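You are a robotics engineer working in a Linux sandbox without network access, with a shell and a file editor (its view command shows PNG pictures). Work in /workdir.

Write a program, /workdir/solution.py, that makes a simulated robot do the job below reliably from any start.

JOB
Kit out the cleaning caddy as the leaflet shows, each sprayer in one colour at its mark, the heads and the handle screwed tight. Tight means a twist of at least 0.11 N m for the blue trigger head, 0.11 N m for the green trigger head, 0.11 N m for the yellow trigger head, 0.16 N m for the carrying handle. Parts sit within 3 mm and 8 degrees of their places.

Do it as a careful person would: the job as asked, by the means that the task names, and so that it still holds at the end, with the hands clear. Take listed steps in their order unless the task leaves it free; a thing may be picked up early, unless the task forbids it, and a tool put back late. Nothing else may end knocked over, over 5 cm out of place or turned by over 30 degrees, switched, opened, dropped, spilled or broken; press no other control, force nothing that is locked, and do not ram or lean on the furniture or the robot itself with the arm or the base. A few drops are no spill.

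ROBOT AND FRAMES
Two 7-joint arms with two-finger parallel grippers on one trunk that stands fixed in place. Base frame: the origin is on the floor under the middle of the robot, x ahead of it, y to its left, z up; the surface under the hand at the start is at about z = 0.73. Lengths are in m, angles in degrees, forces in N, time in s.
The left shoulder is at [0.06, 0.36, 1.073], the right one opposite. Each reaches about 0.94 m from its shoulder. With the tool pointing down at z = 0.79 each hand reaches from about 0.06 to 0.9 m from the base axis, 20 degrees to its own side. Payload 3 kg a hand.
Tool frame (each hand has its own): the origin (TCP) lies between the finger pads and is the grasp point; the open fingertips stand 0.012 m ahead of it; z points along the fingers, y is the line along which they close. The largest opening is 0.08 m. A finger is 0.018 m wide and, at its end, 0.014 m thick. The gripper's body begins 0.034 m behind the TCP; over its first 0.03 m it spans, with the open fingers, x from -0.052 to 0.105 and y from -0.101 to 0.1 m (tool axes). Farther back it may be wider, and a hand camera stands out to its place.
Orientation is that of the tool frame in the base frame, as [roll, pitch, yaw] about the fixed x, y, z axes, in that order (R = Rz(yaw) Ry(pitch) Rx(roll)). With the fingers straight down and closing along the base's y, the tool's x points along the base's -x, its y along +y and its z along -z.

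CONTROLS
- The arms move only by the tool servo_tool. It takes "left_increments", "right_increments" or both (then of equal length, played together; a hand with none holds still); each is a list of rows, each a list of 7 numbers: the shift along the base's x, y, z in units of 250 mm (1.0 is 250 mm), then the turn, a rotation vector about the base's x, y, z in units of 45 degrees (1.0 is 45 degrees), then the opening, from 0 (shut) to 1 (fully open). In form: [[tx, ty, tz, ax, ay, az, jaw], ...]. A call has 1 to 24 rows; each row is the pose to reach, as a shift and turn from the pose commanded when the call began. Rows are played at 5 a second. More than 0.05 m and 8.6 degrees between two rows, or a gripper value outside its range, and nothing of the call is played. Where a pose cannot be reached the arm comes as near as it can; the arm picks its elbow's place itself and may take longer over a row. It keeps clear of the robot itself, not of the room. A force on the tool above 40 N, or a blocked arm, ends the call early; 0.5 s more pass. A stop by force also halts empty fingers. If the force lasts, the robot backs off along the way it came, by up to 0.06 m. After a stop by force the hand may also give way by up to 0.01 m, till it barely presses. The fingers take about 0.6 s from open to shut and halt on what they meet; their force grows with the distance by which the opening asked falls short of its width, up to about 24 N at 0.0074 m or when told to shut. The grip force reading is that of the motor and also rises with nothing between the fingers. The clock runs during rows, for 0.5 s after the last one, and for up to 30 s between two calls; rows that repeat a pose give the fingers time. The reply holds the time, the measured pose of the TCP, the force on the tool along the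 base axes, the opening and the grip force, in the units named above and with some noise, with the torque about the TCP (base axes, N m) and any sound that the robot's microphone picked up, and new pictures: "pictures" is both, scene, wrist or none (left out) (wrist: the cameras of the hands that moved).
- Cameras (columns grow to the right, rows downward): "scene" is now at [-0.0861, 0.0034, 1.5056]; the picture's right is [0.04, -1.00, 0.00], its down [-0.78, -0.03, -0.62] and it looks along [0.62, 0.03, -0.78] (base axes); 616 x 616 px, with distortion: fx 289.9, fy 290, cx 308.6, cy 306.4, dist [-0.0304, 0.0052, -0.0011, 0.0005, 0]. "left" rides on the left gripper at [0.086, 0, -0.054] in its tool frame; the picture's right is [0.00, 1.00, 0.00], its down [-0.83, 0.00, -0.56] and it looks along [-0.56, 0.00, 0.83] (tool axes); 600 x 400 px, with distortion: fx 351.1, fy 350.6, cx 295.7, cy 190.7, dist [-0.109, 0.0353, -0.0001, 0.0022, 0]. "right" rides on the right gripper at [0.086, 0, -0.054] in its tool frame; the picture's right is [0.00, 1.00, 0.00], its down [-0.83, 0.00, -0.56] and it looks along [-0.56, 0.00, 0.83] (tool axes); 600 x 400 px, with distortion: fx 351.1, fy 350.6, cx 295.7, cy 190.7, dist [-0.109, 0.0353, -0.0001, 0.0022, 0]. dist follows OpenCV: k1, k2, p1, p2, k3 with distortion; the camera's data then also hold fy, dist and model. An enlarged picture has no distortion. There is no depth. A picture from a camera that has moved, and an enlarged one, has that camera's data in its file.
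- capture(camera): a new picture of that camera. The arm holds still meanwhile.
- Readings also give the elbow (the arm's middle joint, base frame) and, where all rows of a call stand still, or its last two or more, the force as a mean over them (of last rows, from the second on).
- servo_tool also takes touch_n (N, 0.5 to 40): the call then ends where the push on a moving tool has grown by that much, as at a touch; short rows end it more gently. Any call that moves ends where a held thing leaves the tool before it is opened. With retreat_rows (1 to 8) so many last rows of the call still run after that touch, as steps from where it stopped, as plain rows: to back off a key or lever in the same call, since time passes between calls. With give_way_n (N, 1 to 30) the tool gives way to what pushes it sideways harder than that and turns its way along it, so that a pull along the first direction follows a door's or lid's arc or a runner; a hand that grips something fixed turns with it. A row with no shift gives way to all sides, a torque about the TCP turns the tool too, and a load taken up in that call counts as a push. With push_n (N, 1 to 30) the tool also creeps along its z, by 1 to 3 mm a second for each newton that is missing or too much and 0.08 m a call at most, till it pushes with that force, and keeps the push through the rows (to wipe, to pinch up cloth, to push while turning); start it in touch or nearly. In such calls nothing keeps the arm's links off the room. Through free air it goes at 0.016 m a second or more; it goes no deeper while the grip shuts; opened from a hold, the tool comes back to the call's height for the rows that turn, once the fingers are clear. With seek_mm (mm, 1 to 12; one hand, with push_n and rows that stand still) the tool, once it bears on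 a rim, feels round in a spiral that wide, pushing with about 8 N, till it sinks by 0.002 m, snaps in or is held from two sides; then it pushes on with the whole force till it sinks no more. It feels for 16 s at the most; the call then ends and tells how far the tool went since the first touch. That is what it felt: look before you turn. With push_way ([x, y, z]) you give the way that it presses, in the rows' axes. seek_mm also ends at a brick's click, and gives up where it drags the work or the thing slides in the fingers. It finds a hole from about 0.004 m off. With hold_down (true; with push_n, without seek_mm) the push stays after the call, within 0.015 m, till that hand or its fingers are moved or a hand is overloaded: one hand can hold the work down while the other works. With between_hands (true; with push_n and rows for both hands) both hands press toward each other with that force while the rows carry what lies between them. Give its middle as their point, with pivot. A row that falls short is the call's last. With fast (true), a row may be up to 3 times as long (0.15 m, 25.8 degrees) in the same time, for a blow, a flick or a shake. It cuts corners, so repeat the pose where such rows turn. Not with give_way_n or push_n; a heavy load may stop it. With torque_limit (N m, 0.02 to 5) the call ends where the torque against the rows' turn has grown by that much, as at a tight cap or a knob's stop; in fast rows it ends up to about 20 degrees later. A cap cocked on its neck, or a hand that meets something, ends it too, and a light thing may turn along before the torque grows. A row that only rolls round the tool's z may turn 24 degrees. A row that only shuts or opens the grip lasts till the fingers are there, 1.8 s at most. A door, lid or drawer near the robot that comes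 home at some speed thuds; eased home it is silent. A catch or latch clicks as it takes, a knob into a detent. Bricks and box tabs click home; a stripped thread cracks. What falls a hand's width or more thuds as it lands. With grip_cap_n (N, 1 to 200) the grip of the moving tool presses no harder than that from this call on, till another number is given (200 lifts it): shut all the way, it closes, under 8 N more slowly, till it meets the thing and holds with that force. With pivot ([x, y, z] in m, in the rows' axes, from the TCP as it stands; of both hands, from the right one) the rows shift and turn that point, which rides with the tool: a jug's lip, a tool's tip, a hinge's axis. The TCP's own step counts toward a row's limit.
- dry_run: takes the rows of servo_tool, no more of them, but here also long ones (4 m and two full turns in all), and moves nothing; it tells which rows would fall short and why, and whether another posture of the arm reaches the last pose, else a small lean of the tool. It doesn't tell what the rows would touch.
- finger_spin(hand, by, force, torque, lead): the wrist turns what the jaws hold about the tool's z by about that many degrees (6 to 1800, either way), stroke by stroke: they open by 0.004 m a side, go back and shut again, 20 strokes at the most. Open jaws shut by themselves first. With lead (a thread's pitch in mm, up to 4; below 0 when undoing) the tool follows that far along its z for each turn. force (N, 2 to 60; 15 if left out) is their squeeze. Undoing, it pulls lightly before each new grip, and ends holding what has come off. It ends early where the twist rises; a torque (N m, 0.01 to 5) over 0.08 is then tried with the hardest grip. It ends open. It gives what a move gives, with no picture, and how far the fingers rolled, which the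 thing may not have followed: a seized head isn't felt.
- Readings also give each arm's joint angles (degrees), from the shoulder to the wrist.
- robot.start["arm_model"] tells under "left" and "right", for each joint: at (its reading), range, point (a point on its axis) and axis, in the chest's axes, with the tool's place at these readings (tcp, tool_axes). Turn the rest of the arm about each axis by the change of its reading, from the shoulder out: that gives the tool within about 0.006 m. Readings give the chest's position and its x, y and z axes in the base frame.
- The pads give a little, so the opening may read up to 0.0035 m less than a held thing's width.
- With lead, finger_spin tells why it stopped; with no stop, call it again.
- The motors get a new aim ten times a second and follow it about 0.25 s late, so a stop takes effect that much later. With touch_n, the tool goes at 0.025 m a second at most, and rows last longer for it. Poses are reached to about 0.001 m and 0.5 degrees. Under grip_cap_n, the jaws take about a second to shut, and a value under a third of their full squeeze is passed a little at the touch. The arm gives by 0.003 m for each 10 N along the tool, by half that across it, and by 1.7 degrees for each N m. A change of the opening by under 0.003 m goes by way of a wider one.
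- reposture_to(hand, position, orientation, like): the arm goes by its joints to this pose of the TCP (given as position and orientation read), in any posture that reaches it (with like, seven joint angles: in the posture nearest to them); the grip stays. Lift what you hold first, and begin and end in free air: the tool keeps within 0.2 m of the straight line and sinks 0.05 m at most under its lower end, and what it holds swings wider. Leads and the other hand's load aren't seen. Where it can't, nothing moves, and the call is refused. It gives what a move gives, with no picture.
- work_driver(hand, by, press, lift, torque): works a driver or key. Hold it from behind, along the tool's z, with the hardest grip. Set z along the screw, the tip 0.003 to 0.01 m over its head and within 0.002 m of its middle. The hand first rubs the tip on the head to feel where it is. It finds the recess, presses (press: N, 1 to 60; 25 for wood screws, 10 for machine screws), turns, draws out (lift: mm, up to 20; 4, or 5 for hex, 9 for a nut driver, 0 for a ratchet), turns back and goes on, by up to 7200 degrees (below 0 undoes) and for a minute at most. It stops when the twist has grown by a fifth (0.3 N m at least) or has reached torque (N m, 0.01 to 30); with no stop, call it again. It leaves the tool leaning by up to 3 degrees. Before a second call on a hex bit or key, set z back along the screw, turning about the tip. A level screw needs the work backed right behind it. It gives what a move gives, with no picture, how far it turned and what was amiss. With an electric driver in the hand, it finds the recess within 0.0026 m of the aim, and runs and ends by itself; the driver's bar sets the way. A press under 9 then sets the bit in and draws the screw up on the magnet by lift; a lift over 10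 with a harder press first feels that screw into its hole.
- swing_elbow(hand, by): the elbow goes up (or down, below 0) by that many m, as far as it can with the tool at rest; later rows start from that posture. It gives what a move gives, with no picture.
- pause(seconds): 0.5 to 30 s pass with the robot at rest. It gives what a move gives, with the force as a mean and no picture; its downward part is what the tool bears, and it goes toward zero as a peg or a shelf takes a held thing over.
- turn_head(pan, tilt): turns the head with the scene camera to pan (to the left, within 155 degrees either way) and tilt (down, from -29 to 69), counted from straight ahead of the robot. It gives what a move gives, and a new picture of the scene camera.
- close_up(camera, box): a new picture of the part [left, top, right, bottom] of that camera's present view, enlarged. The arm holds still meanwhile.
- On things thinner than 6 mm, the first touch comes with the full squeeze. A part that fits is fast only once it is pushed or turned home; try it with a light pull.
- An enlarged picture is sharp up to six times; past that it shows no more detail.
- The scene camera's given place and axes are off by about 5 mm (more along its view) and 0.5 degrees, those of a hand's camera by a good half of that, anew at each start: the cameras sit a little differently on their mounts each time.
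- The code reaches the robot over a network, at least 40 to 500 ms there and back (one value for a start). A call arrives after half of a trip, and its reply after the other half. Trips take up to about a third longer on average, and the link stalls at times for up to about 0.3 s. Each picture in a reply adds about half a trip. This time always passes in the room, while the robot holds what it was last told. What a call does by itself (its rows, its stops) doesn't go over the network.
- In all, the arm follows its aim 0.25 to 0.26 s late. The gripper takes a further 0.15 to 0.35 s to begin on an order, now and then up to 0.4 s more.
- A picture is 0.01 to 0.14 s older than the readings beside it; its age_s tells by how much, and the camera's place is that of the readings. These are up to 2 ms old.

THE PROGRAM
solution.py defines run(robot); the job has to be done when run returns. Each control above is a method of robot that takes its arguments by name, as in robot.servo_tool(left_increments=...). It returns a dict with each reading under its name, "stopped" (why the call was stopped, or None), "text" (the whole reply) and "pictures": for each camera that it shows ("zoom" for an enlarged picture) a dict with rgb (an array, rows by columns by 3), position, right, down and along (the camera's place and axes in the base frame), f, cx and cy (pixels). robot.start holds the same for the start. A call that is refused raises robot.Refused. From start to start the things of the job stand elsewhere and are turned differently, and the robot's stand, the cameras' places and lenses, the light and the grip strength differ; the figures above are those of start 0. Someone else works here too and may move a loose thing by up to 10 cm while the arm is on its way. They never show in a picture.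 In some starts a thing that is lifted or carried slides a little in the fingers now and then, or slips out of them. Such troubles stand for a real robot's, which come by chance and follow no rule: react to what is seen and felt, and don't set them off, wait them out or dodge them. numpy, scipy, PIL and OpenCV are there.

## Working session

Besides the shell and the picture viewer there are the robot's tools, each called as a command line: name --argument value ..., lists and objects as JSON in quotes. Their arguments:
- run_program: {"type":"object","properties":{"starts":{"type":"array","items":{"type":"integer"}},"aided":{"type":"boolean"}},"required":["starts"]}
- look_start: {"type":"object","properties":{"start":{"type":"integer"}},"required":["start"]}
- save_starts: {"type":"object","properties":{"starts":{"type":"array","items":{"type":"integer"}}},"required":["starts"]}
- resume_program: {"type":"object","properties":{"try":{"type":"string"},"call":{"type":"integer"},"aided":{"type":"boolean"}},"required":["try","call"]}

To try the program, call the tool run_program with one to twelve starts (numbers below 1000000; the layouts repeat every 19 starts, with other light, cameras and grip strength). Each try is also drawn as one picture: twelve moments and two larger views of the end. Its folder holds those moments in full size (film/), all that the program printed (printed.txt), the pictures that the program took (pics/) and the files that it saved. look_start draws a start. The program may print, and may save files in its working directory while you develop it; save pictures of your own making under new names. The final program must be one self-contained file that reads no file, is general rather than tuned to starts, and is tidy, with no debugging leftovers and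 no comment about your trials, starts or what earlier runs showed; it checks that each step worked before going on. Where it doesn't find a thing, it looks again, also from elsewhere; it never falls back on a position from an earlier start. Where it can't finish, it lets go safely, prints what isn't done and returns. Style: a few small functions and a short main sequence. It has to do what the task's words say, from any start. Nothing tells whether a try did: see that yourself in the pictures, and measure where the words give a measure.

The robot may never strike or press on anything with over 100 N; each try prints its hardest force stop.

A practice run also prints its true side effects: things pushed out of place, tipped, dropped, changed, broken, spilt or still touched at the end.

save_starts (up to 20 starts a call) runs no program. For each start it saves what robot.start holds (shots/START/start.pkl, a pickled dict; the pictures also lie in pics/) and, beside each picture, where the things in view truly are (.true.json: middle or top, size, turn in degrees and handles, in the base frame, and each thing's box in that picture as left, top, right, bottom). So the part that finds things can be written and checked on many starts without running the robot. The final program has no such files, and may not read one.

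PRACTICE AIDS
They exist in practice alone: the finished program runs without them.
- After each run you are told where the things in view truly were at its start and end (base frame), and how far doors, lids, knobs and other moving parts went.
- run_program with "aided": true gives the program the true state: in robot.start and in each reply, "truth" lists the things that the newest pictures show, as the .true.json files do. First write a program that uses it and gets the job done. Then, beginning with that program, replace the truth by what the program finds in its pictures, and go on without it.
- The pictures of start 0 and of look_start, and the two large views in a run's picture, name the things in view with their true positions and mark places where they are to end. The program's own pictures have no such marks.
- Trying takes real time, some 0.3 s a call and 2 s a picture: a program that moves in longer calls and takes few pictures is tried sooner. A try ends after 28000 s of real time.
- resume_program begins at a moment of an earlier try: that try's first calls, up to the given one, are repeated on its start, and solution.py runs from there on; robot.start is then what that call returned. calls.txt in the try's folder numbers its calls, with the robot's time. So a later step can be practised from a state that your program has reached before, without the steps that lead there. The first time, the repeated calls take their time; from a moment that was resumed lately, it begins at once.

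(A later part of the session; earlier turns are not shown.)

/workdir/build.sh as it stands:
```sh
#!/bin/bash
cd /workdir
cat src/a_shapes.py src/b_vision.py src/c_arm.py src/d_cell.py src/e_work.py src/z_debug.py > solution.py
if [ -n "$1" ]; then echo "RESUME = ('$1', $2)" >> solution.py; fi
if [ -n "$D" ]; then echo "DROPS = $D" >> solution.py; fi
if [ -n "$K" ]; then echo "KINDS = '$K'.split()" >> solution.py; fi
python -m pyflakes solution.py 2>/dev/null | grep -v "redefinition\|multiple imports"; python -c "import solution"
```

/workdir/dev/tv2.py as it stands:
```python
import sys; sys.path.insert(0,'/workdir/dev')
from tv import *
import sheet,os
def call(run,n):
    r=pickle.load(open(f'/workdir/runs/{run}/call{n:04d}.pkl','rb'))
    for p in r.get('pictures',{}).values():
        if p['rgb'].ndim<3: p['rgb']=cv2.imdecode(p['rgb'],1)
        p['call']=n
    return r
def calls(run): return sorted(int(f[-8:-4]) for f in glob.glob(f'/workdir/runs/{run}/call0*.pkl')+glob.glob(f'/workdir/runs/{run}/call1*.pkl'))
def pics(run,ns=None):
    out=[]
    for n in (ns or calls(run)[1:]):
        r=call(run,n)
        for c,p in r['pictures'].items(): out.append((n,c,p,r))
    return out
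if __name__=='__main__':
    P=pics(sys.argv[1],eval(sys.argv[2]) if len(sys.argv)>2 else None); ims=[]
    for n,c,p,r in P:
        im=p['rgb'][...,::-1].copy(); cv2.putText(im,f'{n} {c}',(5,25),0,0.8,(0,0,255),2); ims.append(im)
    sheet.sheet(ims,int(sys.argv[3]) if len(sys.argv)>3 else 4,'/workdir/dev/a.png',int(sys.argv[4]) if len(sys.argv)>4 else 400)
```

```bash
cd /workdir; cat src/z_debug.py; cat dev/t_plan.py
```

```text
# ======== development only
import pickle, time, traceback
np.set_printoptions(precision=2, suppress=True, linewidth=200)
_S = dict(n=0, clock=0, truth={})
def _fmt(a):
    if isinstance(a, (float, np.floating)): return f"{a:.2f}"
    if isinstance(a, (tuple, list)): return "(" + " ".join(_fmt(x) for x in a) + ")"
    return str(a)
def note(*a):
    with open("log.txt", "a") as f: f.write(f"[{_S['n']} {_S['clock']:.0f}] " + " ".join(_fmt(x) for x in a) + "\n")
def _err(thing):
    key = thing.name.replace(" bottle", "-banded bottle") if "tube" not in thing.name else "dip tube"
    T = [t for t in _S["truth"].get("now", []) if key in t["name"]]
    if not T: return ""
    mid = (thing.shape.corners.max(0) + thing.shape.corners.min(0)) / 2
    if "caddy" in key: mid[2] = 0.021
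    c = carry(thing.pose, mid); t = min(T, key=lambda t: np.linalg.norm(c - t["centre"]))
    y = wrap(yaw_of(thing.pose) - t["yaw"], thing.shape.period) if thing.shape.period else 0
    return f"ERR {((c - t['centre']) * 1000).round(1)} yaw {y:.1f} tilt {tilt_of(thing.pose):.1f}/{t['tilt']}"
_fit, _search, _run, _shows = fit, search, run, Cell.shows
def fit(thing, views, others, slack=STANDING, about=None, reach=REACH):
    a = thing.pose; q = _fit(thing, views, others, slack, about, reach)
    note("  fit", thing.name, len(views), "q", q, "d", ((thing.pose - a)[:3, 3] * 1000).round(1), _err(thing), views[0].mount if len(slack) > 6 else "")
    with open("fits.pkl", "ab") as f:
        pickle.dump(dict(n=_S["n"], name=thing.name, start=a, end=thing.pose, slack=slack, about=about, reach=reach, q=q, views=[(v.call, v.mount, [x.pose for x in v.fingers]) for v in views], others=[(o.name, o.pose) for o in others]), f)
    return q
def search(thing, views, others, area, *a):
    s = _search(thing, views, others, area, *a); note("  search", thing.name, len(views), [a for a, b in s]); return s
def _shows2(self, thing, view):
    s = _shows(self, thing, view); note("  shows", thing.name, s); return s
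Cell.shows = _shows2
_vinit = View.__init__
def _vinit2(self, picture, *a, **k):
    _vinit(self, picture, *a, **k); self.call = picture.get("call", 0)
View.__init__ = _vinit2
class _Spy:
    def __init__(s, robot):
        s.robot, s.start, s.Refused = robot, robot.start, robot.Refused
        pickle.dump(dict(robot.start), open("call0000.pkl", "wb"))
    def __getattr__(s, name):
        def call(**k):
            r = getattr(s.robot, name)(**k); _S["n"] += 1; _S["clock"] = r.get("clock", _S["clock"])
            if r.get("truth"): _S["truth"]["now"] = r["truth"]
            side = "left" if "left_increments" in k else "right" if "right_increments" in k else None
            for p in r.get("pictures", {}).values(): p["call"] = _S["n"]
            keep = dict(r); keep["args"] = (name, k)
            keep["pictures"] = {c: {**p, "rgb": cv2.imencode(".png", p["rgb"])[1]} for c, p in r.get("pictures", {}).items()}
            pickle.dump(keep, open(f"call{_S['n']:04d}.pkl", "wb"))
            if side:
                extra = [l for l in r["text"].split("\n") if not l.startswith(("left", "right", "chest", "head", "clock", "stopped in", "stops so"))]
                note(side[0].upper(), len(k[side + "_increments"]), {a: b for a, b in k.items() if a in ("touch_n", "push_n", "seek_mm")} or "", "p", r[side + "_position"], "o", r[side + "_orientation"], "F", r[side + "_force"], "Tz", r[side + "_ft_torque"][2], "w", f'{r[side + "_opening"]*1000:.1f}', "q", [int(x) for x in r[side + "_joint angles"]], (r["stopped"] or "")[15:80], extra or "")
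            return r
        return call
_fmt0 = _fmt
def _fmt(a):
    if isinstance(a, list) and len(a) == 3 and all(isinstance(x, float) for x in a): return str(a).replace(" ", "")
    return _fmt0(a)
RESUME = None
_advance, _survey = advance, Cell.survey
def _save(cell):
    nm = lambda c: None if c is None else c.side if isinstance(c, Arm) else c.name
    pickle.dump(dict(things={t.name: {**{k: v for k, v in vars(t).items() if k in ("place", "turned")}, "carrier": nm(t.carrier)} for t in cell.loose + cell.tubes},
                     todo=[p.name for s in cell.steps for p in s],
                     arms={a.side: {k: getattr(a, k) for k in ("sent", "aim", "opening", "mount")} for a in cell.arms}), open(f"state{_S['n']:04d}.pkl", "wb"))
def advance(cell, todo):
    _save(cell); note("ADVANCE"); return _advance(cell, todo)
def _survey2(cell):
    if not RESUME: return _survey(cell)
    st = pickle.load(open(f"/workdir/runs/{RESUME[0]}/state{RESUME[1]:04d}.pkl", "rb")); _S["n"] = RESUME[1]
    by = {t.name: t for t in cell.loose + cell.tubes}; by[None] = None
    for name, d in st["things"].items():
        vars(by[name]).update({**d, "carrier": by[d["carrier"]]})
    for s in cell.steps: s[:] = [p for p in s if p.name in st["todo"]]
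    for a in cell.arms: vars(a).update(st["arms"][a.side])
Cell.survey = _survey2
def run(robot):
    if RESUME:
        robot.start.update({k: v for k, v in pickle.load(open(f"/workdir/runs/{RESUME[0]}/call0000.pkl", "rb")).items() if k not in robot.start})
    t = time.process_time()
    try: _run(_Spy(robot))
    except Exception: note(traceback.format_exc()); print(traceback.format_exc()[-600:])
    note("cpu", time.process_time() - t)
DROPS = 0
_travel = Cell.travel
def _travel2(self, arm, goal, *first, look=False):
    if "rng" not in _S:
        _S["rng"] = np.random.default_rng(int(abs(self.robot.start["pictures"]["scene"]["f"]) * 1e4) + int(abs(self.robot.start["left_position"][0]) * 1e4))
        _S["drop"] = list(_S["rng"].choice(KINDS, DROPS, replace=False)); _S["skip"] = {k: _S["rng"].integers(3) if k in ("bottle", "ring", "tube", "head") else 0 for k in KINDS}
    kind = arm.held and ("tube" if "tube" in arm.held.name else arm.held.name.split()[-1])
    if first and kind in _S["drop"]:
        _S["skip"][kind] -= 1
        if _S["skip"][kind] < 0:
            _S["drop"].remove(kind)
            def play(rows, look=False, **o):
                del arm.play
                k = _S["rng"].integers(3, max(4, len(rows) - 5)); w = min(arm.read("opening") + 0.012, 0.08)
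                note("HARNESS", arm.held.name, k, len(rows), rows[k][:5])
                arm.play(rows[:k] + [np.r_[r[:5], w] for r in rows[k:k + 4]]); arm.play(arm.rest(0.0))
                return "test drop"
            arm.play = play
    return _travel(self, arm, goal, *first, look=look)
Cell.travel = _travel2
KINDS = ["bottle", "ring", "tube", "head", "handle", "brush", "pumice", "funnel"]
import sys; sys.path.insert(0,'dev')
from tv2 import *
exec(src("a_shapes","b_vision","c_arm","d_cell","e_work")); g=globals()
def note(*a): pass
X={}
for f in glob.glob('dev/extra?.pkl'): X.update(pickle.load(open(f,'rb')))
for s in range(14,19):
    st=pickle.load(open(sorted(glob.glob(f'runs/019_start{s}/state*.pkl'))[0],'rb'))
    for n,d in st['things'].items(): X[s,n]=d['place']
class Fake:
    def __init__(s,st): s.start=st
def make(s):
    cell=Cell(Fake(pickle.load(open(f'shots/{s}/start.pkl' if s<14 else f'runs/019_start{s}/call0000.pkl','rb'))))
    for t in cell.loose: t.pose=X[s,t.name]
    for tube,x in zip(cell.tubes,(-0.05,0,0.05)): tube.carrier,tube.place=cell.rack,frame((x,0,0.016))
    return cell
def short(t): return (t.name[:1]+t.name.split()[-1][:1] if " " in t.name else t.name[:3]) if 'tube' not in t.name else 't'
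def tag(p,pl):
    a,b=round(pl.pick[4]),round(pl.place[4])
    return short(p)+f':{pl.arm.side[0]}{pl.cost:.0f}'+(f'/{a}' if a or b else '')+(f'>{b}' if a!=b else '')
def push(cell,pl):
    p=pl.part; out.append('PUSH-'+tag(p,pl)+f'[{np.linalg.norm(pl.site.middle-p.middle)*100:.0f}]'); p.place=pl.site.place; c=carry(p.pose,p.shape.corners)
    p.place=frame((0,0,max(cell.floor(q) for q in c[::7])+0.001-c[:,2].min()))@p.place
def fetch(cell,pl):
    p=pl.part
    out.append(('' if pl.site.ground is cell.caddy else 'VIA-')+tag(p,pl)); p.carrier,p.place=pl.site.carrier,pl.site.place; cell.last=pl
    if not p.carrier and 1<tilt_of(p.place)<35: p.place=frame((*p.place[:2,3],TABLE),yaw_of(p.place))
def screw(cell,p):
    if abs(cell.last.place[4])>1: q=plan_move(cell,p,p,[p],[0]); out.append('('+(tag(p,q) if q else 'NONE')+')')
    p.place=p.seat.place
def release(*a): pass
def recover(*a): pass
LIE={'bottle':[(90,0)],'tube':[(84,0)],'head':[(102,90),(102,-90),(75,0)],'handle':[(94.4,90)],'funnel':[(112,0)],'brush':[(90,0)],'pumice':[(90,0)],'ring':[(0,0)]}
def tip(cell,p,rng):
    tilt,spin=[v for k,v in LIE.items() if k in p.name][-1 if 'tube' not in p.name else 1][0] if 0 else (lambda v:v[rng.integers(len(v))])(LIE['tube'] if 'tube' in p.name else next(v for k,v in LIE.items() if k in p.name))
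    cloud=cell.cloud(p)
    while True:
        f=rng.uniform(); xy=p.pose[:2,3]*f+p.entry.pose[:2,3]*(1-f)+rng.normal(0,0.05,2)
        pose=frame(yaw=rng.uniform(0,360))@nudge(np.r_[0,0,0,0,tilt,0])@frame(yaw=spin); c=carry(pose,p.shape.corners)
        fl=cell.floor(np.r_[xy,0]); pose=frame(np.r_[xy,fl+0.001]-[*c[:,:2].mean(0),c[:,2].min()])@pose
        if part_gap(p,pose,cloud)>0.0005: break
    p.carrier,p.place=None,pose; out.append(f'| {short(p)}~{tilt:.0f}@{xy[0]:.2f},{xy[1]:.2f}{"C" if fl>TABLE else ""}')
if __name__=='__main__':
  for s in eval(sys.argv[1]):
    cell=make(s); out=[]; t0=time.process_time(); rng=np.random.default_rng(s+int(sys.argv[2]) if len(sys.argv)>2 else 0); tipped=set()
    for step in cell.steps:
      while step:
        if len(sys.argv)>2: todo=[step[0]]; tip(cell,todo[0],rng)
        else: todo=step
        try:
          for k in range(9):
            if todo: advance(cell,todo)
          if todo: raise Impasse('LOOP')
        except Impasse as e:
          out.append('FAIL '+str(e)[:18])
          for p in todo: p.carrier,p.place=p.seat.carrier,p.seat.place
          todo.clear()
        if len(sys.argv)>2: step.pop(0)
    print(s,f'{time.process_time()-t0:.0f}s',' '.join(out),flush=True)
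```

```bash
cd /workdir; ./build.sh; tail -3 solution.py
```

```text
    return _travel(self, arm, goal, *first, look=look)
Cell.travel = _travel2
KINDS = ["bottle", "ring", "tube", "head", "handle", "brush", "pumice", "funnel"]
```

run_program --starts '[200,201,202,203,204,205]'

```text
start 200: the program ran to its end; ended at 674 s after 218 calls; force stops 0; side effects: none; picture: runs/022_start200/film.png
truly, at the start (base frame, m): cleaning caddy middle [0.589, -0.071, 0.751], turned 8.0 degrees; blue-banded bottle middle [0.608, 0.083, 0.782], turned 82.0 degrees; blue neck ring middle [0.597, 0.451, 0.734], turned -128.0 degrees; dip tube middle [0.767, 0.215, 0.797], turned -118.0 degrees; green-banded bottle middle [0.89, 0.275, 0.782], turned -110.0 degrees; green neck ring middle [0.512, 0.115, 0.734], turned 146.0 degrees; dip tube middle [0.744, 0.171, 0.797], turned -118.0 degrees; yellow-banded bottle middle [0.708, 0.311, 0.782], turned 95.0 degrees; yellow neck ring middle [0.485, 0.198, 0.734], turned 54.0 degrees; dip tube middle [0.721, 0.126, 0.797], turned -118.0 degrees; pumice block middle [0.685, -0.348, 0.748], turned 1.0 degrees; round scrubbing brush middle [0.472, -0.448, 0.76], turned 170.0 degrees; small orange funnel middle [0.677, -0.223, 0.759], turned -113.0 degrees; blue trigger head middle [0.484, -0.338, 0.756], turned -17.0 degrees; green trigger head middle [0.685, -0.5, 0.756], turned 24.0 degrees; yellow trigger head middle [0.555, -0.26, 0.756], turned -34.0 degrees
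truly, at the end (base frame, m): cleaning caddy middle [0.59, -0.071, 0.751], turned 8.0 degrees; blue-banded bottle middle [0.485, -0.046, 0.79], turned 95.0 degrees; blue neck ring middle [0.485, -0.046, 0.82], turned -137.0 degrees; dip tube middle [0.684, -0.016, 0.803], turned -114.0 degrees; green-banded bottle middle [0.584, -0.031, 0.79], turned -174.0 degrees; green neck ring middle [0.585, -0.031, 0.82], turned 150.0 degrees; dip tube middle [0.585, -0.031, 0.803], turned -115.0 degrees; yellow-banded bottle middle [0.683, -0.017, 0.79], turned 95.0 degrees; yellow neck ring middle [0.684, -0.017, 0.82], turned 44.0 degrees; dip tube middle [0.485, -0.046, 0.803], turned -115.0 degrees; pumice block middle [0.496, -0.125, 0.756], turned 9.0 degrees; round scrubbing brush middle [0.705, -0.094, 0.768], turned -126.0 degrees; small orange funnel middle [0.647, -0.111, 0.789], turned -102.0 degrees; blue trigger head middle [0.477, -0.047, 0.854], turned 8.0 degrees; green trigger head middle [0.576, -0.033, 0.854], turned 11.0 degrees; yellow trigger head middle [0.675, -0.018, 0.854], turned 8.0 degrees

start 201: the program ran to its end; ended at 764 s after 243 calls; force stops 0; side effects: none; picture: runs/022_start201/film.png
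truly, at the start (base frame, m): cleaning caddy middle [0.471, -0.085, 0.751], turned 30.0 degrees; blue-banded bottle middle [0.561, 0.181, 0.782], turned 2.0 degrees; blue neck ring middle [0.351, 0.306, 0.734], turned -85.0 degrees; dip tube middle [0.48, 0.244, 0.797], turned -91.0 degrees; green-banded bottle middle [0.261, 0.172, 0.782], turned 92.0 degrees; green neck ring middle [0.32, 0.125, 0.734], turned -87.0 degrees; dip tube middle [0.479, 0.194, 0.797], turned -91.0 degrees; yellow-banded bottle middle [0.587, 0.275, 0.782], turned -28.0 degrees; yellow neck ring middle [0.259, 0.107, 0.734], turned 151.0 degrees; dip tube middle [0.479, 0.144, 0.797], turned -91.0 degrees; pumice block middle [0.638, -0.447, 0.748], turned 11.0 degrees; round scrubbing brush middle [0.434, -0.273, 0.76], turned 89.0 degrees; small orange funnel middle [0.42, -0.451, 0.759], turned 94.0 degrees; blue trigger head middle [0.332, -0.365, 0.756], turned 159.0 degrees; green trigger head middle [0.286, -0.468, 0.756], turned -8.0 degrees; yellow trigger head middle [0.239, -0.159, 0.756], turned -93.0 degrees
truly, at the end (base frame, m): cleaning caddy middle [0.471, -0.086, 0.751], turned 30.0 degrees; blue-banded bottle middle [0.364, -0.101, 0.79], turned 28.0 degrees; blue neck ring middle [0.364, -0.101, 0.82], turned -75.0 degrees; dip tube middle [0.538, -0.002, 0.803], turned -94.0 degrees; green-banded bottle middle [0.451, -0.051, 0.79], turned 119.0 degrees; green neck ring middle [0.452, -0.052, 0.82], turned -90.0 degrees; dip tube middle [0.451, -0.052, 0.803], turned -92.0 degrees; yellow-banded bottle middle [0.538, -0.002, 0.79], turned -63.0 degrees; yellow neck ring middle [0.538, -0.002, 0.82], turned 146.0 degrees; dip tube middle [0.364, -0.101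, 0.803], turned -91.0 degrees; pumice block middle [0.403, -0.17, 0.756], turned 30.0 degrees; round scrubbing brush middle [0.585, -0.066, 0.768], turned -180.0 degrees; small orange funnel middle [0.538, -0.103, 0.789], turned 121.0 degrees; blue trigger head middle [0.357, -0.105, 0.854], turned 32.0 degrees; green trigger head middle [0.444, -0.056, 0.854], turned 34.0 degrees; yellow trigger head middle [0.531, -0.007, 0.854], turned 31.0 degrees
Setback: the arm fell short.
Setback: the arm fell short.
Setback: the arm fell short.

start 202: the program ran to its end; ended at 697 s after 215 calls; force stops 0; side effects: none; picture: runs/022_start202/film.png
truly, at the start (base frame, m): cleaning caddy middle [0.645, -0.006, 0.751], turned 25.0 degrees; blue-banded bottle middle [0.478, 0.211, 0.782], turned 18.0 degrees; blue neck ring middle [0.43, 0.069, 0.734], turned 108.0 degrees; dip tube middle [0.676, 0.293, 0.797], turned -98.0 degrees; green-banded bottle middle [0.505, 0.328, 0.782], turned 160.0 degrees; green neck ring middle [0.514, 0.471, 0.734], turned 39.0 degrees; dip tube middle [0.669, 0.244, 0.797], turned -98.0 degrees; yellow-banded bottle middle [0.767, 0.304, 0.782], turned 131.0 degrees; yellow neck ring middle [0.418, 0.325, 0.734], turned -178.0 degrees; dip tube middle [0.662, 0.194, 0.797], turned -98.0 degrees; pumice block middle [0.589, -0.312, 0.748], turned -109.0 degrees; round scrubbing brush middle [0.564, -0.408, 0.76], turned 82.0 degrees; small orange funnel middle [0.515, -0.272, 0.759], turned 19.0 degrees; blue trigger head middle [0.398, -0.273, 0.756], turned -24.0 degrees; green trigger head middle [0.439, -0.386, 0.756], turned -23.0 degrees; yellow trigger head middle [0.48, -0.18, 0.756], turned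 10.0 degrees
truly, at the end (base frame, m): cleaning caddy middle [0.644, -0.007, 0.751], turned 25.0 degrees; blue-banded bottle middle [0.536, -0.013, 0.79], turned 22.0 degrees; blue neck ring middle [0.536, -0.013, 0.82], turned 100.0 degrees; dip tube middle [0.718, 0.071, 0.803], turned -98.0 degrees; green-banded bottle middle [0.627, 0.03, 0.79], turned 113.0 degrees; green neck ring middle [0.627, 0.03, 0.82], turned 33.0 degrees; yellow-banded bottle middle [0.718, 0.072, 0.79], turned 112.0 degrees; yellow neck ring middle [0.717, 0.072, 0.82], turned 173.0 degrees; pumice block middle [0.571, -0.084, 0.756], turned -155.0 degrees; round scrubbing brush middle [0.76, 0.004, 0.768], turned 123.0 degrees; small orange funnel middle [0.71, -0.029, 0.789], turned 15.0 degrees; blue trigger head middle [0.528, -0.016, 0.854], turned 25.0 degrees; green trigger head middle [0.619, 0.026, 0.854], turned 26.0 degrees; yellow trigger head middle [0.71, 0.068, 0.854], turned 26.0 degrees; carrying handle middle [0.655, -0.029, 0.838], turned 33.0 degrees

start 203: the program ran to its end; ended at 732 s after 248 calls; force stops 0; side effects: none; picture: runs/022_start203/film.png
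truly, at the start (base frame, m): cleaning caddy middle [0.45, -0.05, 0.751], turned -90.0 degrees; blue-banded bottle middle [0.264, 0.015, 0.782], turned 2.0 degrees; blue neck ring middle [0.332, -0.002, 0.734], turned -148.0 degrees; dip tube middle [0.596, 0.265, 0.797], turned -96.0 degrees; green-banded bottle middle [0.458, 0.162, 0.782], turned 125.0 degrees; green neck ring middle [0.261, -0.077, 0.734], turned 63.0 degrees; dip tube middle [0.59, 0.215, 0.797], turned -96.0 degrees; yellow-banded bottle middle [0.598, -0.019, 0.782], turned -176.0 degrees; yellow neck ring middle [0.314, 0.09, 0.734], turned 56.0 degrees; dip tube middle [0.585, 0.165, 0.797], turned -96.0 degrees; pumice block middle [0.58, -0.158, 0.748], turned 175.0 degrees; round scrubbing brush middle [0.331, -0.535, 0.76], turned -72.0 degrees; small orange funnel middle [0.631, -0.251, 0.759], turned -162.0 degrees; blue trigger head middle [0.514, -0.409, 0.756], turned 51.0 degrees; green trigger head middle [0.279, -0.316, 0.756], turned -122.0 degrees; yellow trigger head middle [0.426, -0.273, 0.756], turned 113.0 degrees
truly, at the end (base frame, m): cleaning caddy middle [0.446, -0.048, 0.751], turned -91.0 degrees; blue-banded bottle middle [0.487, 0.052, 0.79], turned -3.0 degrees; blue neck ring middle [0.487, 0.051, 0.82], turned -155.0 degrees; green-banded bottle middle [0.486, -0.048, 0.79], turned 87.0 degrees; green neck ring middle [0.486, -0.049, 0.82], turned 59.0 degrees; yellow-banded bottle middle [0.485, -0.148, 0.79], turned 176.0 degrees; yellow neck ring middle [0.485, -0.148, 0.82], turned 51.0 degrees; dip tube middle [0.487, 0.051, 0.803], turned -94.0 degrees; pumice block middle [0.408, 0.052, 0.756], turned -91.0 degrees; round scrubbing brush middle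 [0.406, -0.159, 0.768], turned -117.0 degrees; small orange funnel middle [0.399, -0.097, 0.789], turned 107.0 degrees; blue trigger head middle [0.487, 0.06, 0.854], turned -89.0 degrees; green trigger head middle [0.486, -0.04, 0.854], turned -90.0 degrees; yellow trigger head middle [0.485, -0.14, 0.854], turned -90.0 degrees; carrying handle middle [0.421, -0.048, 0.838], turned -86.0 degrees

start 204: the program ran to its end; ended at 728 s after 241 calls; force stops 1, the hardest at 40 N; side effects: none; picture: runs/022_start204/film.png
truly, at the start (base frame, m): cleaning caddy middle [0.532, -0.072, 0.751], turned -89.0 degrees; blue-banded bottle middle [0.329, 0.278, 0.782], turned 8.0 degrees; blue neck ring middle [0.38, -0.038, 0.734], turned 153.0 degrees; dip tube middle [0.58, 0.289, 0.797], turned -95.0 degrees; green-banded bottle middle [0.387, 0.413, 0.782], turned 109.0 degrees; green neck ring middle [0.666, 0.01, 0.734], turned 38.0 degrees; dip tube middle [0.576, 0.239, 0.797], turned -95.0 degrees; yellow-banded bottle middle [0.73, 0.385, 0.782], turned 26.0 degrees; yellow neck ring middle [0.343, 0.094, 0.734], turned 114.0 degrees; dip tube middle [0.572, 0.189, 0.797], turned -95.0 degrees; pumice block middle [0.7, -0.267, 0.748], turned 169.0 degrees; round scrubbing brush middle [0.496, -0.502, 0.76], turned 163.0 degrees; small orange funnel middle [0.674, -0.347, 0.759], turned -85.0 degrees; blue trigger head middle [0.445, -0.383, 0.756], turned -48.0 degrees; green trigger head middle [0.333, -0.493, 0.756], turned 121.0 degrees; yellow trigger head middle [0.435, -0.286, 0.756], turned -162.0 degrees
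truly, at the end (base frame, m): cleaning caddy middle [0.533, -0.071, 0.751], turned -90.0 degrees; blue-banded bottle middle [0.573, 0.029, 0.79], turned -2.0 degrees; blue neck ring middle [0.572, 0.029, 0.82], turned 150.0 degrees; dip tube middle [0.574, -0.171, 0.803], turned -91.0 degrees; green-banded bottle middle [0.573, -0.071, 0.79], turned 89.0 degrees; green neck ring middle [0.573, -0.071, 0.82], turned 38.0 degrees; dip tube middle [0.574, -0.071, 0.803], turned -93.0 degrees; yellow-banded bottle middle [0.574, -0.171, 0.79], turned -2.0 degrees; yellow neck ring middle [0.575, -0.17, 0.82], turned 111.0 degrees; pumice block middle [0.492, 0.029, 0.756], turned 91.0 degrees; round scrubbing brush middle [0.495, -0.182, 0.768], turned 118.0 degrees; small orange funnel middle [0.486, -0.121, 0.789], turned 150.0 degrees; blue trigger head middle [0.572, 0.038, 0.854], turned -88.0 degrees; green trigger head middle [0.573, -0.062, 0.854], turned -88.0 degrees; yellow trigger head middle [0.574, -0.162, 0.854], turned -89.0 degrees; carrying handle middle [0.508, -0.071, 0.838], turned 98.0 degrees

start 205: the program ran to its end; ended at 689 s after 226 calls; force stops 0; side effects: none; picture: runs/022_start205/film.png
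truly, at the start (base frame, m): cleaning caddy middle [0.467, -0.018, 0.751], turned -160.0 degrees; blue-banded bottle middle [0.543, 0.167, 0.782], turned 74.0 degrees; blue neck ring middle [0.403, 0.323, 0.734], turned 180.0 degrees; dip tube middle [0.54, 0.35, 0.797], turned -90.0 degrees; green-banded bottle middle [0.368, 0.526, 0.782], turned 105.0 degrees; green neck ring middle [0.341, 0.2, 0.734], turned -41.0 degrees; dip tube middle [0.54, 0.3, 0.797], turned -90.0 degrees; yellow-banded bottle middle [0.416, 0.233, 0.782], turned -133.0 degrees; yellow neck ring middle [0.679, 0.237, 0.734], turned -59.0 degrees; dip tube middle [0.54, 0.25, 0.797], turned -90.0 degrees; pumice block middle [0.481, -0.33, 0.748], turned -156.0 degrees; round scrubbing brush middle [0.49, -0.207, 0.76], turned -129.0 degrees; small orange funnel middle [0.66, -0.387, 0.759], turned -7.0 degrees; blue trigger head middle [0.302, -0.332, 0.756], turned 50.0 degrees; green trigger head middle [0.432, -0.42, 0.756], turned -30.0 degrees; yellow trigger head middle [0.371, -0.217, 0.756], turned 100.0 degrees
truly, at the end (base frame, m): cleaning caddy middle [0.466, -0.018, 0.751], turned -160.0 degrees; blue-banded bottle middle [0.574, -0.022, 0.79], turned 17.0 degrees; blue neck ring middle [0.574, -0.022, 0.82], turned -179.0 degrees; green-banded bottle middle [0.48, -0.056, 0.79], turned 107.0 degrees; green neck ring middle [0.48, -0.055, 0.82], turned -43.0 degrees; yellow-banded bottle middle [0.386, -0.09, 0.79], turned -163.0 degrees; yellow neck ring middle [0.386, -0.09, 0.82], turned -69.0 degrees; pumice block middle [0.547, 0.054, 0.756], turned -160.0 degrees; round scrubbing brush middle [0.35, -0.019, 0.768], turned -170.0 degrees; small orange funnel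 middle [0.404, 0.009, 0.789], turned -18.0 degrees; blue trigger head middle [0.582, -0.018, 0.854], turned -159.0 degrees; green trigger head middle [0.488, -0.053, 0.854], turned -160.0 degrees; yellow trigger head middle [0.394, -0.087, 0.854], turned -160.0 degrees; carrying handle middle [0.458, 0.005, 0.838], turned -152.0 degrees; tube rack middle [0.54, 0.3, 0.783], turned -90.0 degrees
```

```bash
cd /workdir; for s in 200 201 202 203 204 205; do echo == $s; grep -E "tightened|settled (.*head|handle)|SETBACK|cpu" runs/022_start$s/log.txt | cut -c1-170; done; ls runs/022_start204 | grep -v pkl; cat runs/022_start204/printed.txt | tail -5
```

```text
== 200
[112 351] tightened blue trigger head 736.94 (0 0 0.17 0.23 0.39)
[114 354] settled blue trigger head 0.93 [-0.13  0.24  0.18] 0.33 -0.11
[134 417] tightened green trigger head 735.16 (0 0 0.08 0.17 0.28)
[136 420] settled green trigger head 0.92 [-1.49 -0.29 -0.14] 0.30 2.56
[157 483] tightened yellow trigger head 737.67 (0 0 0.01 0.07 0.20 0.33)
[159 486] settled yellow trigger head 0.92 [-1.06 -0.32 -0.77] 0.52 0.05
[190 585] tightened handle 1434.92 (0 0 0.16 0.13 0.21 0.19 0.20 0.29)
[192 588] settled handle 0.84 [ 0.38  0.18 -0.54] 0.14 5.38
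[218 674] cpu 45.64
== 201
[96 304] SETBACK the arm fell short
[97 307] SETBACK the arm fell short
[98 308] SETBACK the arm fell short
[107 336] settled green trigger head 0.89 [-0.71 -0.3   0.87] 0.59 0.23
[124 386] tightened green trigger head 735.15 (0 0 0.08 0.18 0.26)
[126 389] settled green trigger head 0.88 [-0.    0.71  0.15] 0.47 4.24
[136 434] settled blue trigger head 0.90 [ 0.19 -0.43  1.49] 0.33 -0.14
[153 484] tightened blue trigger head 735.87 (0 0 0.06 0.22 0.31)
[155 488] settled blue trigger head 0.89 [0.17 0.27 0.4 ] 0.13 2.27
[166 525] settled yellow trigger head 0.89 [0.49 0.24 0.62] 0.60 0.53
[183 575] tightened yellow trigger head 736.77 (0 0 -0.01 0.16 0.26)
[185 579] settled yellow trigger head 0.94 [0.91 0.19 0.49] 0.22 0.94
[214 675] tightened handle 1436.06 (0 0 0.21 0.18 0.19 0.26 0.24)
[216 678] settled handle 0.75 [ 0.43  0.33 -0.45] 0.10 -175.28
[243 764] cpu 51.21
== 202
[112 360] tightened blue trigger head 737.11 (0 0 0.12 0.23 0.30)
[114 364] settled blue trigger head 0.88 [ 0.16 -0.11 -0.12] 0.39 0.13
[134 428] tightened green trigger head 736.51 (0 0 0.06 0.24 0.27)
[136 432] settled green trigger head 0.91 [ 0.16 -0.69  0.09] 0.47 1.20
[155 494] tightened yellow trigger head 737.01 (0 0 0.04 0.18 0.33)
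[157 498] settled yellow trigger head 0.91 [ 0.85 -0.08  0.56] 0.23 0.33
[187 601] tightened handle 1432.19 (0 0 0.11 0.14 0.20 0.27)
[189 605] settled handle 0.80 [ 0.4   0.26 -0.59] 0.11 7.40
[215 696] cpu 50.10
== 203
[100 290] settled yellow trigger head 0.84 [-0.03  0.   -0.6 ] 0.08 0.32
[118 345] tightened yellow trigger head 736.50 (0 0 0.02 0.21 0.28)
[120 348] settled yellow trigger head 0.89 [ 0.64  0.58 -0.3 ] 0.25 0.54
[128 369] settled green trigger head 0.94 [-0.11  0.84  1.26] 0.40 -0.49
[146 418] tightened green trigger head 736.37 (0 0 0.03 0.15 0.18 0.34)
[148 421] settled green trigger head 0.89 [ 0.61  1.11 -0.07] 0.30 0.54
[159 457] settled blue trigger head 0.89 [ 0.44  0.17 -0.08] 0.28 -0.10
[176 504] tightened blue trigger head 736.54 (0 0 0.06 0.21 0.27)
[178 506] settled blue trigger head 0.90 [ 0.1   0.85 -0.68] 0.17 1.10
[208 600] tightened handle 1435.65 (0 0 0.15 0.17 0.22 0.20 0.26)
[210 603] settled handle 0.92 [ 0.12  0.44 -1.22] 0.26 -175.38
[248 732] cpu 59.02
== 204
[124 382] tightened blue trigger head 736.49 (0 0 0.10 0.17 0.26)
[126 385] settled blue trigger head 0.90 [ 0.59  0.25 -0.36] 0.43 0.83
[135 411] settled green trigger head 0.90 [-0.63 -1.62  0.82] 0.11 -0.48
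[152 458] tightened green trigger head 735.67 (0 0 0.10 0.19 0.29)
[154 461] settled green trigger head 0.85 [-0.98 -0.46 -0.53] 0.23 1.99
[175 520] tightened yellow trigger head 737.39 (0 0 -0.01 0.12 0.20 0.33)
[177 523] settled yellow trigger head 0.73 [ 0.58 -0.62 -0.24] 0.43 0.47
[206 614] tightened handle 1432.10 (0 0 0.13 0.11 0.23 0.23)
[208 618] settled handle 0.90 [ 0.08  0.45 -1.22] 0.25 -171.88
[241 728] cpu 54.51
== 205
[114 350] tightened green trigger head 736.82 (0 0 0.13 0.23 0.30)
[116 354] settled green trigger head 0.94 [-0.05 -0.52 -0.08] 0.17 0.36
[135 412] tightened yellow trigger head 737.68 (0 0 0.15 0.24 0.33)
[137 415] settled yellow trigger head 0.88 [ 0.98 -0.17 -0.08] 0.67 -0.42
[148 448] settled blue trigger head 0.89 [-0.06  0.12  0.26] 0.31 0.10
[162 490] tightened blue trigger head 735.24 (0 0 0.20 0.24)
[164 493] settled blue trigger head 0.85 [ 0.71 -0.87  0.45] 0.20 1.75
[195 592] tightened handle 1432.13 (0 0 0.14 0.10 0.17 0.25 0.22)
[197 596] settled handle 0.84 [ 0.34  0.16 -0.18] 0.05 -172.69
[226 689] cpu 48.24
calls.txt
film
film.png
log.txt
pics
printed.txt
solution.py
```

View /workdir/runs/022_start204/film.png

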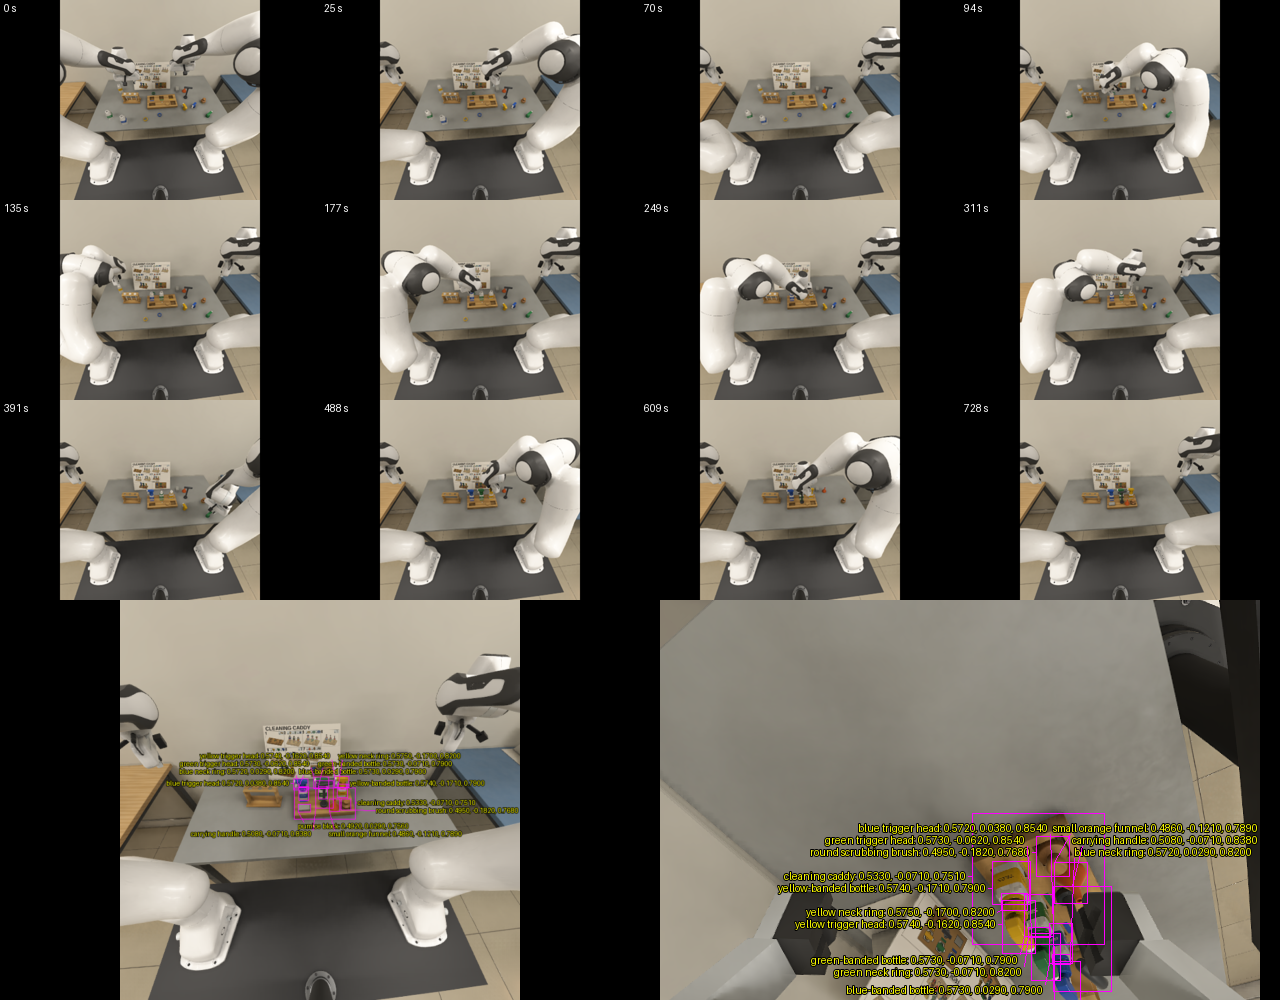

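```bash
cd /workdir; grep -n -i "force\|above" runs/022_start204/log.txt | cut -c1-260 | head; cat dev/lg.sh; W=230 bash dev/lg.sh 022_start201 90 103 | grep -v "  fit\|shows"
```

```text
91:[26 91] R 9 {'touch_n': 4} p [0.5706,0.0273,0.8306] o [179.9,-0.4,-134.4] F [0.5,0.8,0.4] Tz 0.02 w 26.6 q (44 35 -8 106 7 39 -13) 9 (right hand): the force on the tool changed by as much as was a 
120:[36 117] L 9 {'touch_n': 4} p [0.5721,-0.0726,0.8497] o [179.9,-12.1,106.1] F [-0.3,-1.5,-0.3] Tz -0.04 w 26.5 q (64 46 -29 87 16 61 -41) 7 (left hand): the force on the tool changed by as much as was as 
150:[46 153] L 9 {'touch_n': 4} p [0.5734,-0.1728,0.8484] o [-179.9,-0.5,76.4] F [0.3,0.2,1.6] Tz -0.02 w 26.6 q (57 50 -15 76 14 55 -64) 6 (left hand): the force on the tool changed by as much as was as 
182:[55 177] L 9 {'touch_n': 4} p [0.5708,0.0257,0.8571] o [-179.9,-2.7,15.4] F [0.2,-0.5,0.4] Tz -0.02 w 36.9 q (44 27 -11 115 5 35 -134) 5 (left hand): the force on the tool changed by as much as was as 
198:[60 194] L 12 {'touch_n': 6} p [0.3416,0.0944,0.7425] o [179.9,-0.1,15.0] F [0.8,0.0,0.8] Tz 0.02 w 51.8 q (46 23 -1 154 9 2 -128) 12 (left hand): the force on the tool passed its limit at 40 N (t 
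215:[64 204] L 9 {'touch_n': 4} p [0.5727,-0.1751,0.8542] o [179.8,-3.0,16.0] F [-0.3,-0.1,1.6] Tz 0.01 w 36.9 q (52 48 -7 78 3 51 -118) 5 (left hand): the force on the tool changed by as much as was as 
235:[69 227] L 9 {'touch_n': 4} p [0.5711,-0.1733,0.8293] o [-179.8,-6.9,15.4] F [0.0,-0.1,-0.3] Tz 0.01 w 36.8 q (51 49 -6 80 -2 46 -115) 9 (left hand): the force on the tool changed by as much as was as 
296:[85 271] L 22 {'touch_n': 4} p [0.5721,0.0278,0.8573] o [-180.0,0.4,45.3] F [0.2,0.4,0.2] Tz 0.02 w 10.7 q (40 28 -8 113 6 38 -106) 22 (left hand): the force on the tool changed by as much as was a 
324:[93 293] L 22 {'touch_n': 4} p [0.5721,-0.0739,0.858] o [-179.9,-0.4,60.5] F [0.4,-1.2,-0.2] Tz -0.02 w 10.6 q (45 36 -5 98 4 45 -81) 22 (left hand): the force on the tool changed by as much as was a 
352:[101 316] L 22 {'touch_n': 4} p [0.5721,-0.1739,0.858] o [-179.9,0.1,60.8] F [-0.4,-1.0,0.7] Tz 0.00 w 10.8 q (46 48 0 77 0 54 -73) 22 (left hand): the force on the tool changed by as much as was a 
#!/bin/bash
# lg.sh run from to [grep]
awk -v a=$2 -v b=$3 '{n=substr($1,2)+0; if (substr($1,1,1)!="[" || (n>=a && n<=b)) print}' runs/$1/log.txt | sed -E 's/ +/ /g; s/\[ /[/g; s/ \]/]/g; s/ o \[[^]]*,([^],]*)\]/ y\1/; s/ q \([^)]*\)//; s/trigger //; s/neck //; s/dip tube of the ([a-z]*) bottle/\1 tube/; s/ tilt 0.0\/0 *$//; s/ 1 q / q/; s/ Tz -?0.0[0-4]//; s/\{.touch_n.: ([0-9.]+)\}/t\1/' | grep -E "${4:-.}" | cut -c1-${W:-170}
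[90 286] L 2 p [0.4796,0.243,0.8518] y119.5 F [0.4,-0.2,-0.9] w 10.8 
[91 290] L 14 p [0.5371,0.002,0.9846] y119.0 F [1.2,0.1,-0.1] w 10.8 
[91 290] fit yellow tube q0.96 d [0.3 0.9 0.] 
[91 290] fit yellow tube q0.94 d [0.3 0.9 -0.1] 
[91 290] fit caddy q0.93 d [-0.7 0. 0.] 
[91 290] fit yellow bottle q0.86 d [-0.1 -0.8 0.] 
[92 293] L 7 t5 p [0.5374,0.0008,0.9548] y119.0 F [0.4,-0.6,0.2] w 10.8 
[92 293] fit yellow tube q0.94 d [0.1 -1.4 0.] 
[92 293] fit yellow tube q0.94 d [0.1 -1.4 -0.] 
[92 293] fit caddy q0.93 d [0.1 -0.1 0.] 
[92 293] fit yellow bottle q0.86 d [-0.1 -0.1 0.] 
[93 298] L 22 t4 p [0.5385,-0.0,0.8577] y119.6 F [0.2,-0.1,0.3] w 10.8 22 (left hand): the force on the tool changed by as much as was a 
[93 298] miss yellow tube [1.16 -0.55 0.04]
[93 298] miss yellow tube [1.16 -0.55 0.04]
[93 298] miss yellow tube [1.16 -0.55 0.04]
[94 300] L 2 p [0.5372,0.0002,0.8577] y119.5 F [-0.5,-0.3,0.1] w 24.9 
[95 302] L 6 p [0.5375,-0.0002,0.9039] y119.5 F [0.2,-0.7,0.0] w 24.9 
[95 302] fit caddy q0.95 d [0.1 0. 0.] 
[95 302] fit yellow tube q0.77 d [-0.1 0. 0.4] 
[95 302] settled yellow tube 0.77 [-0.14 0.03 0.38] 0.33 -0.16
[95 302] fit yellow tube q0.77 d [-0.5 -0.1 0.] 
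[95 302] ADVANCE
[95 302] plan yellow head left 0.87 0.02 [0.24 -0.17 0.77 -92.39 0.] [0.54 0. 0.88 45.2 0.] 0.00 0.00 yellow bottle
[96 304] L 13 p [0.3422,-0.1079,0.8804] y98.3 F [-1.1,-0.8,0.4] w 35.8 
[96 304] SETBACK the arm fell short
[96 304] ADVANCE
[96 304] plan yellow head left 1.80 0.02 [0.24 -0.17 0.78 -92.39 12.] [0.54 0. 0.88 45.2 12.] 0.00 0.00 yellow bottle
[97 307] L 15 p [0.326,-0.1178,0.9913] y97.0 F [-0.8,-0.5,1.0] w 35.8 
[97 307] SETBACK the arm fell short
[97 307] ADVANCE
[97 307] plan yellow head left 2.69 0.02 [0.24 -0.17 0.78 -92.39 -12.] [0.54 0. 0.88 45.2 -12.] 0.00 0.00 yellow bottle
[98 308] L 8 p [0.3228,-0.1202,0.9848] y96.6 F [0.6,0.3,0.5] w 35.8 
[98 308] SETBACK the arm fell short
[98 308] ADVANCE
[98 308] plan green head right 4.77 0.02 [0.29 -0.47 0.78 -8.67 24.] [0.45 -0.05 0.88 45.73 24.] 0.00 0.00 green bottle
[99 313] L 17 p [0.4823,0.5214,1.0984] y120.0 F [0.5,0.7,0.3] w 35.8 
[100 317] R 14 p [0.3122,-0.4708,0.8172] y171.5 F [1.4,-0.2,0.1] w 35.7 
[100 317] fit green head q0.89 d [0.9 0.2 0.] 
[101 320] R 12 t6 p [0.2945,-0.4696,0.7767] y171.5 F [0.4,0.1,0.2] w 35.7 
[101 320] fit green head q0.95 d [0.3 0.2 0.] 
[102 322] R 2 p [0.2947,-0.4695,0.7766] y171.5 F [0.6,0.2,0.3] w 19.6 
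[103 327] R 22 p [0.4605,-0.0421,0.9275] y-134.2 F [0.0,0.2,-0.1] w 19.6 
[103 327] fit green head q0.94 d [-0.4 -0.1 0.] 
[103 327] fit green head q0.90 d [-0.3 0. 1.] 
[103 327] fit caddy q0.89 d [0.6 0.3 0.] 
[103 327] fit green bottle q0.93 d [-0.2 -0.2 0.] 
```

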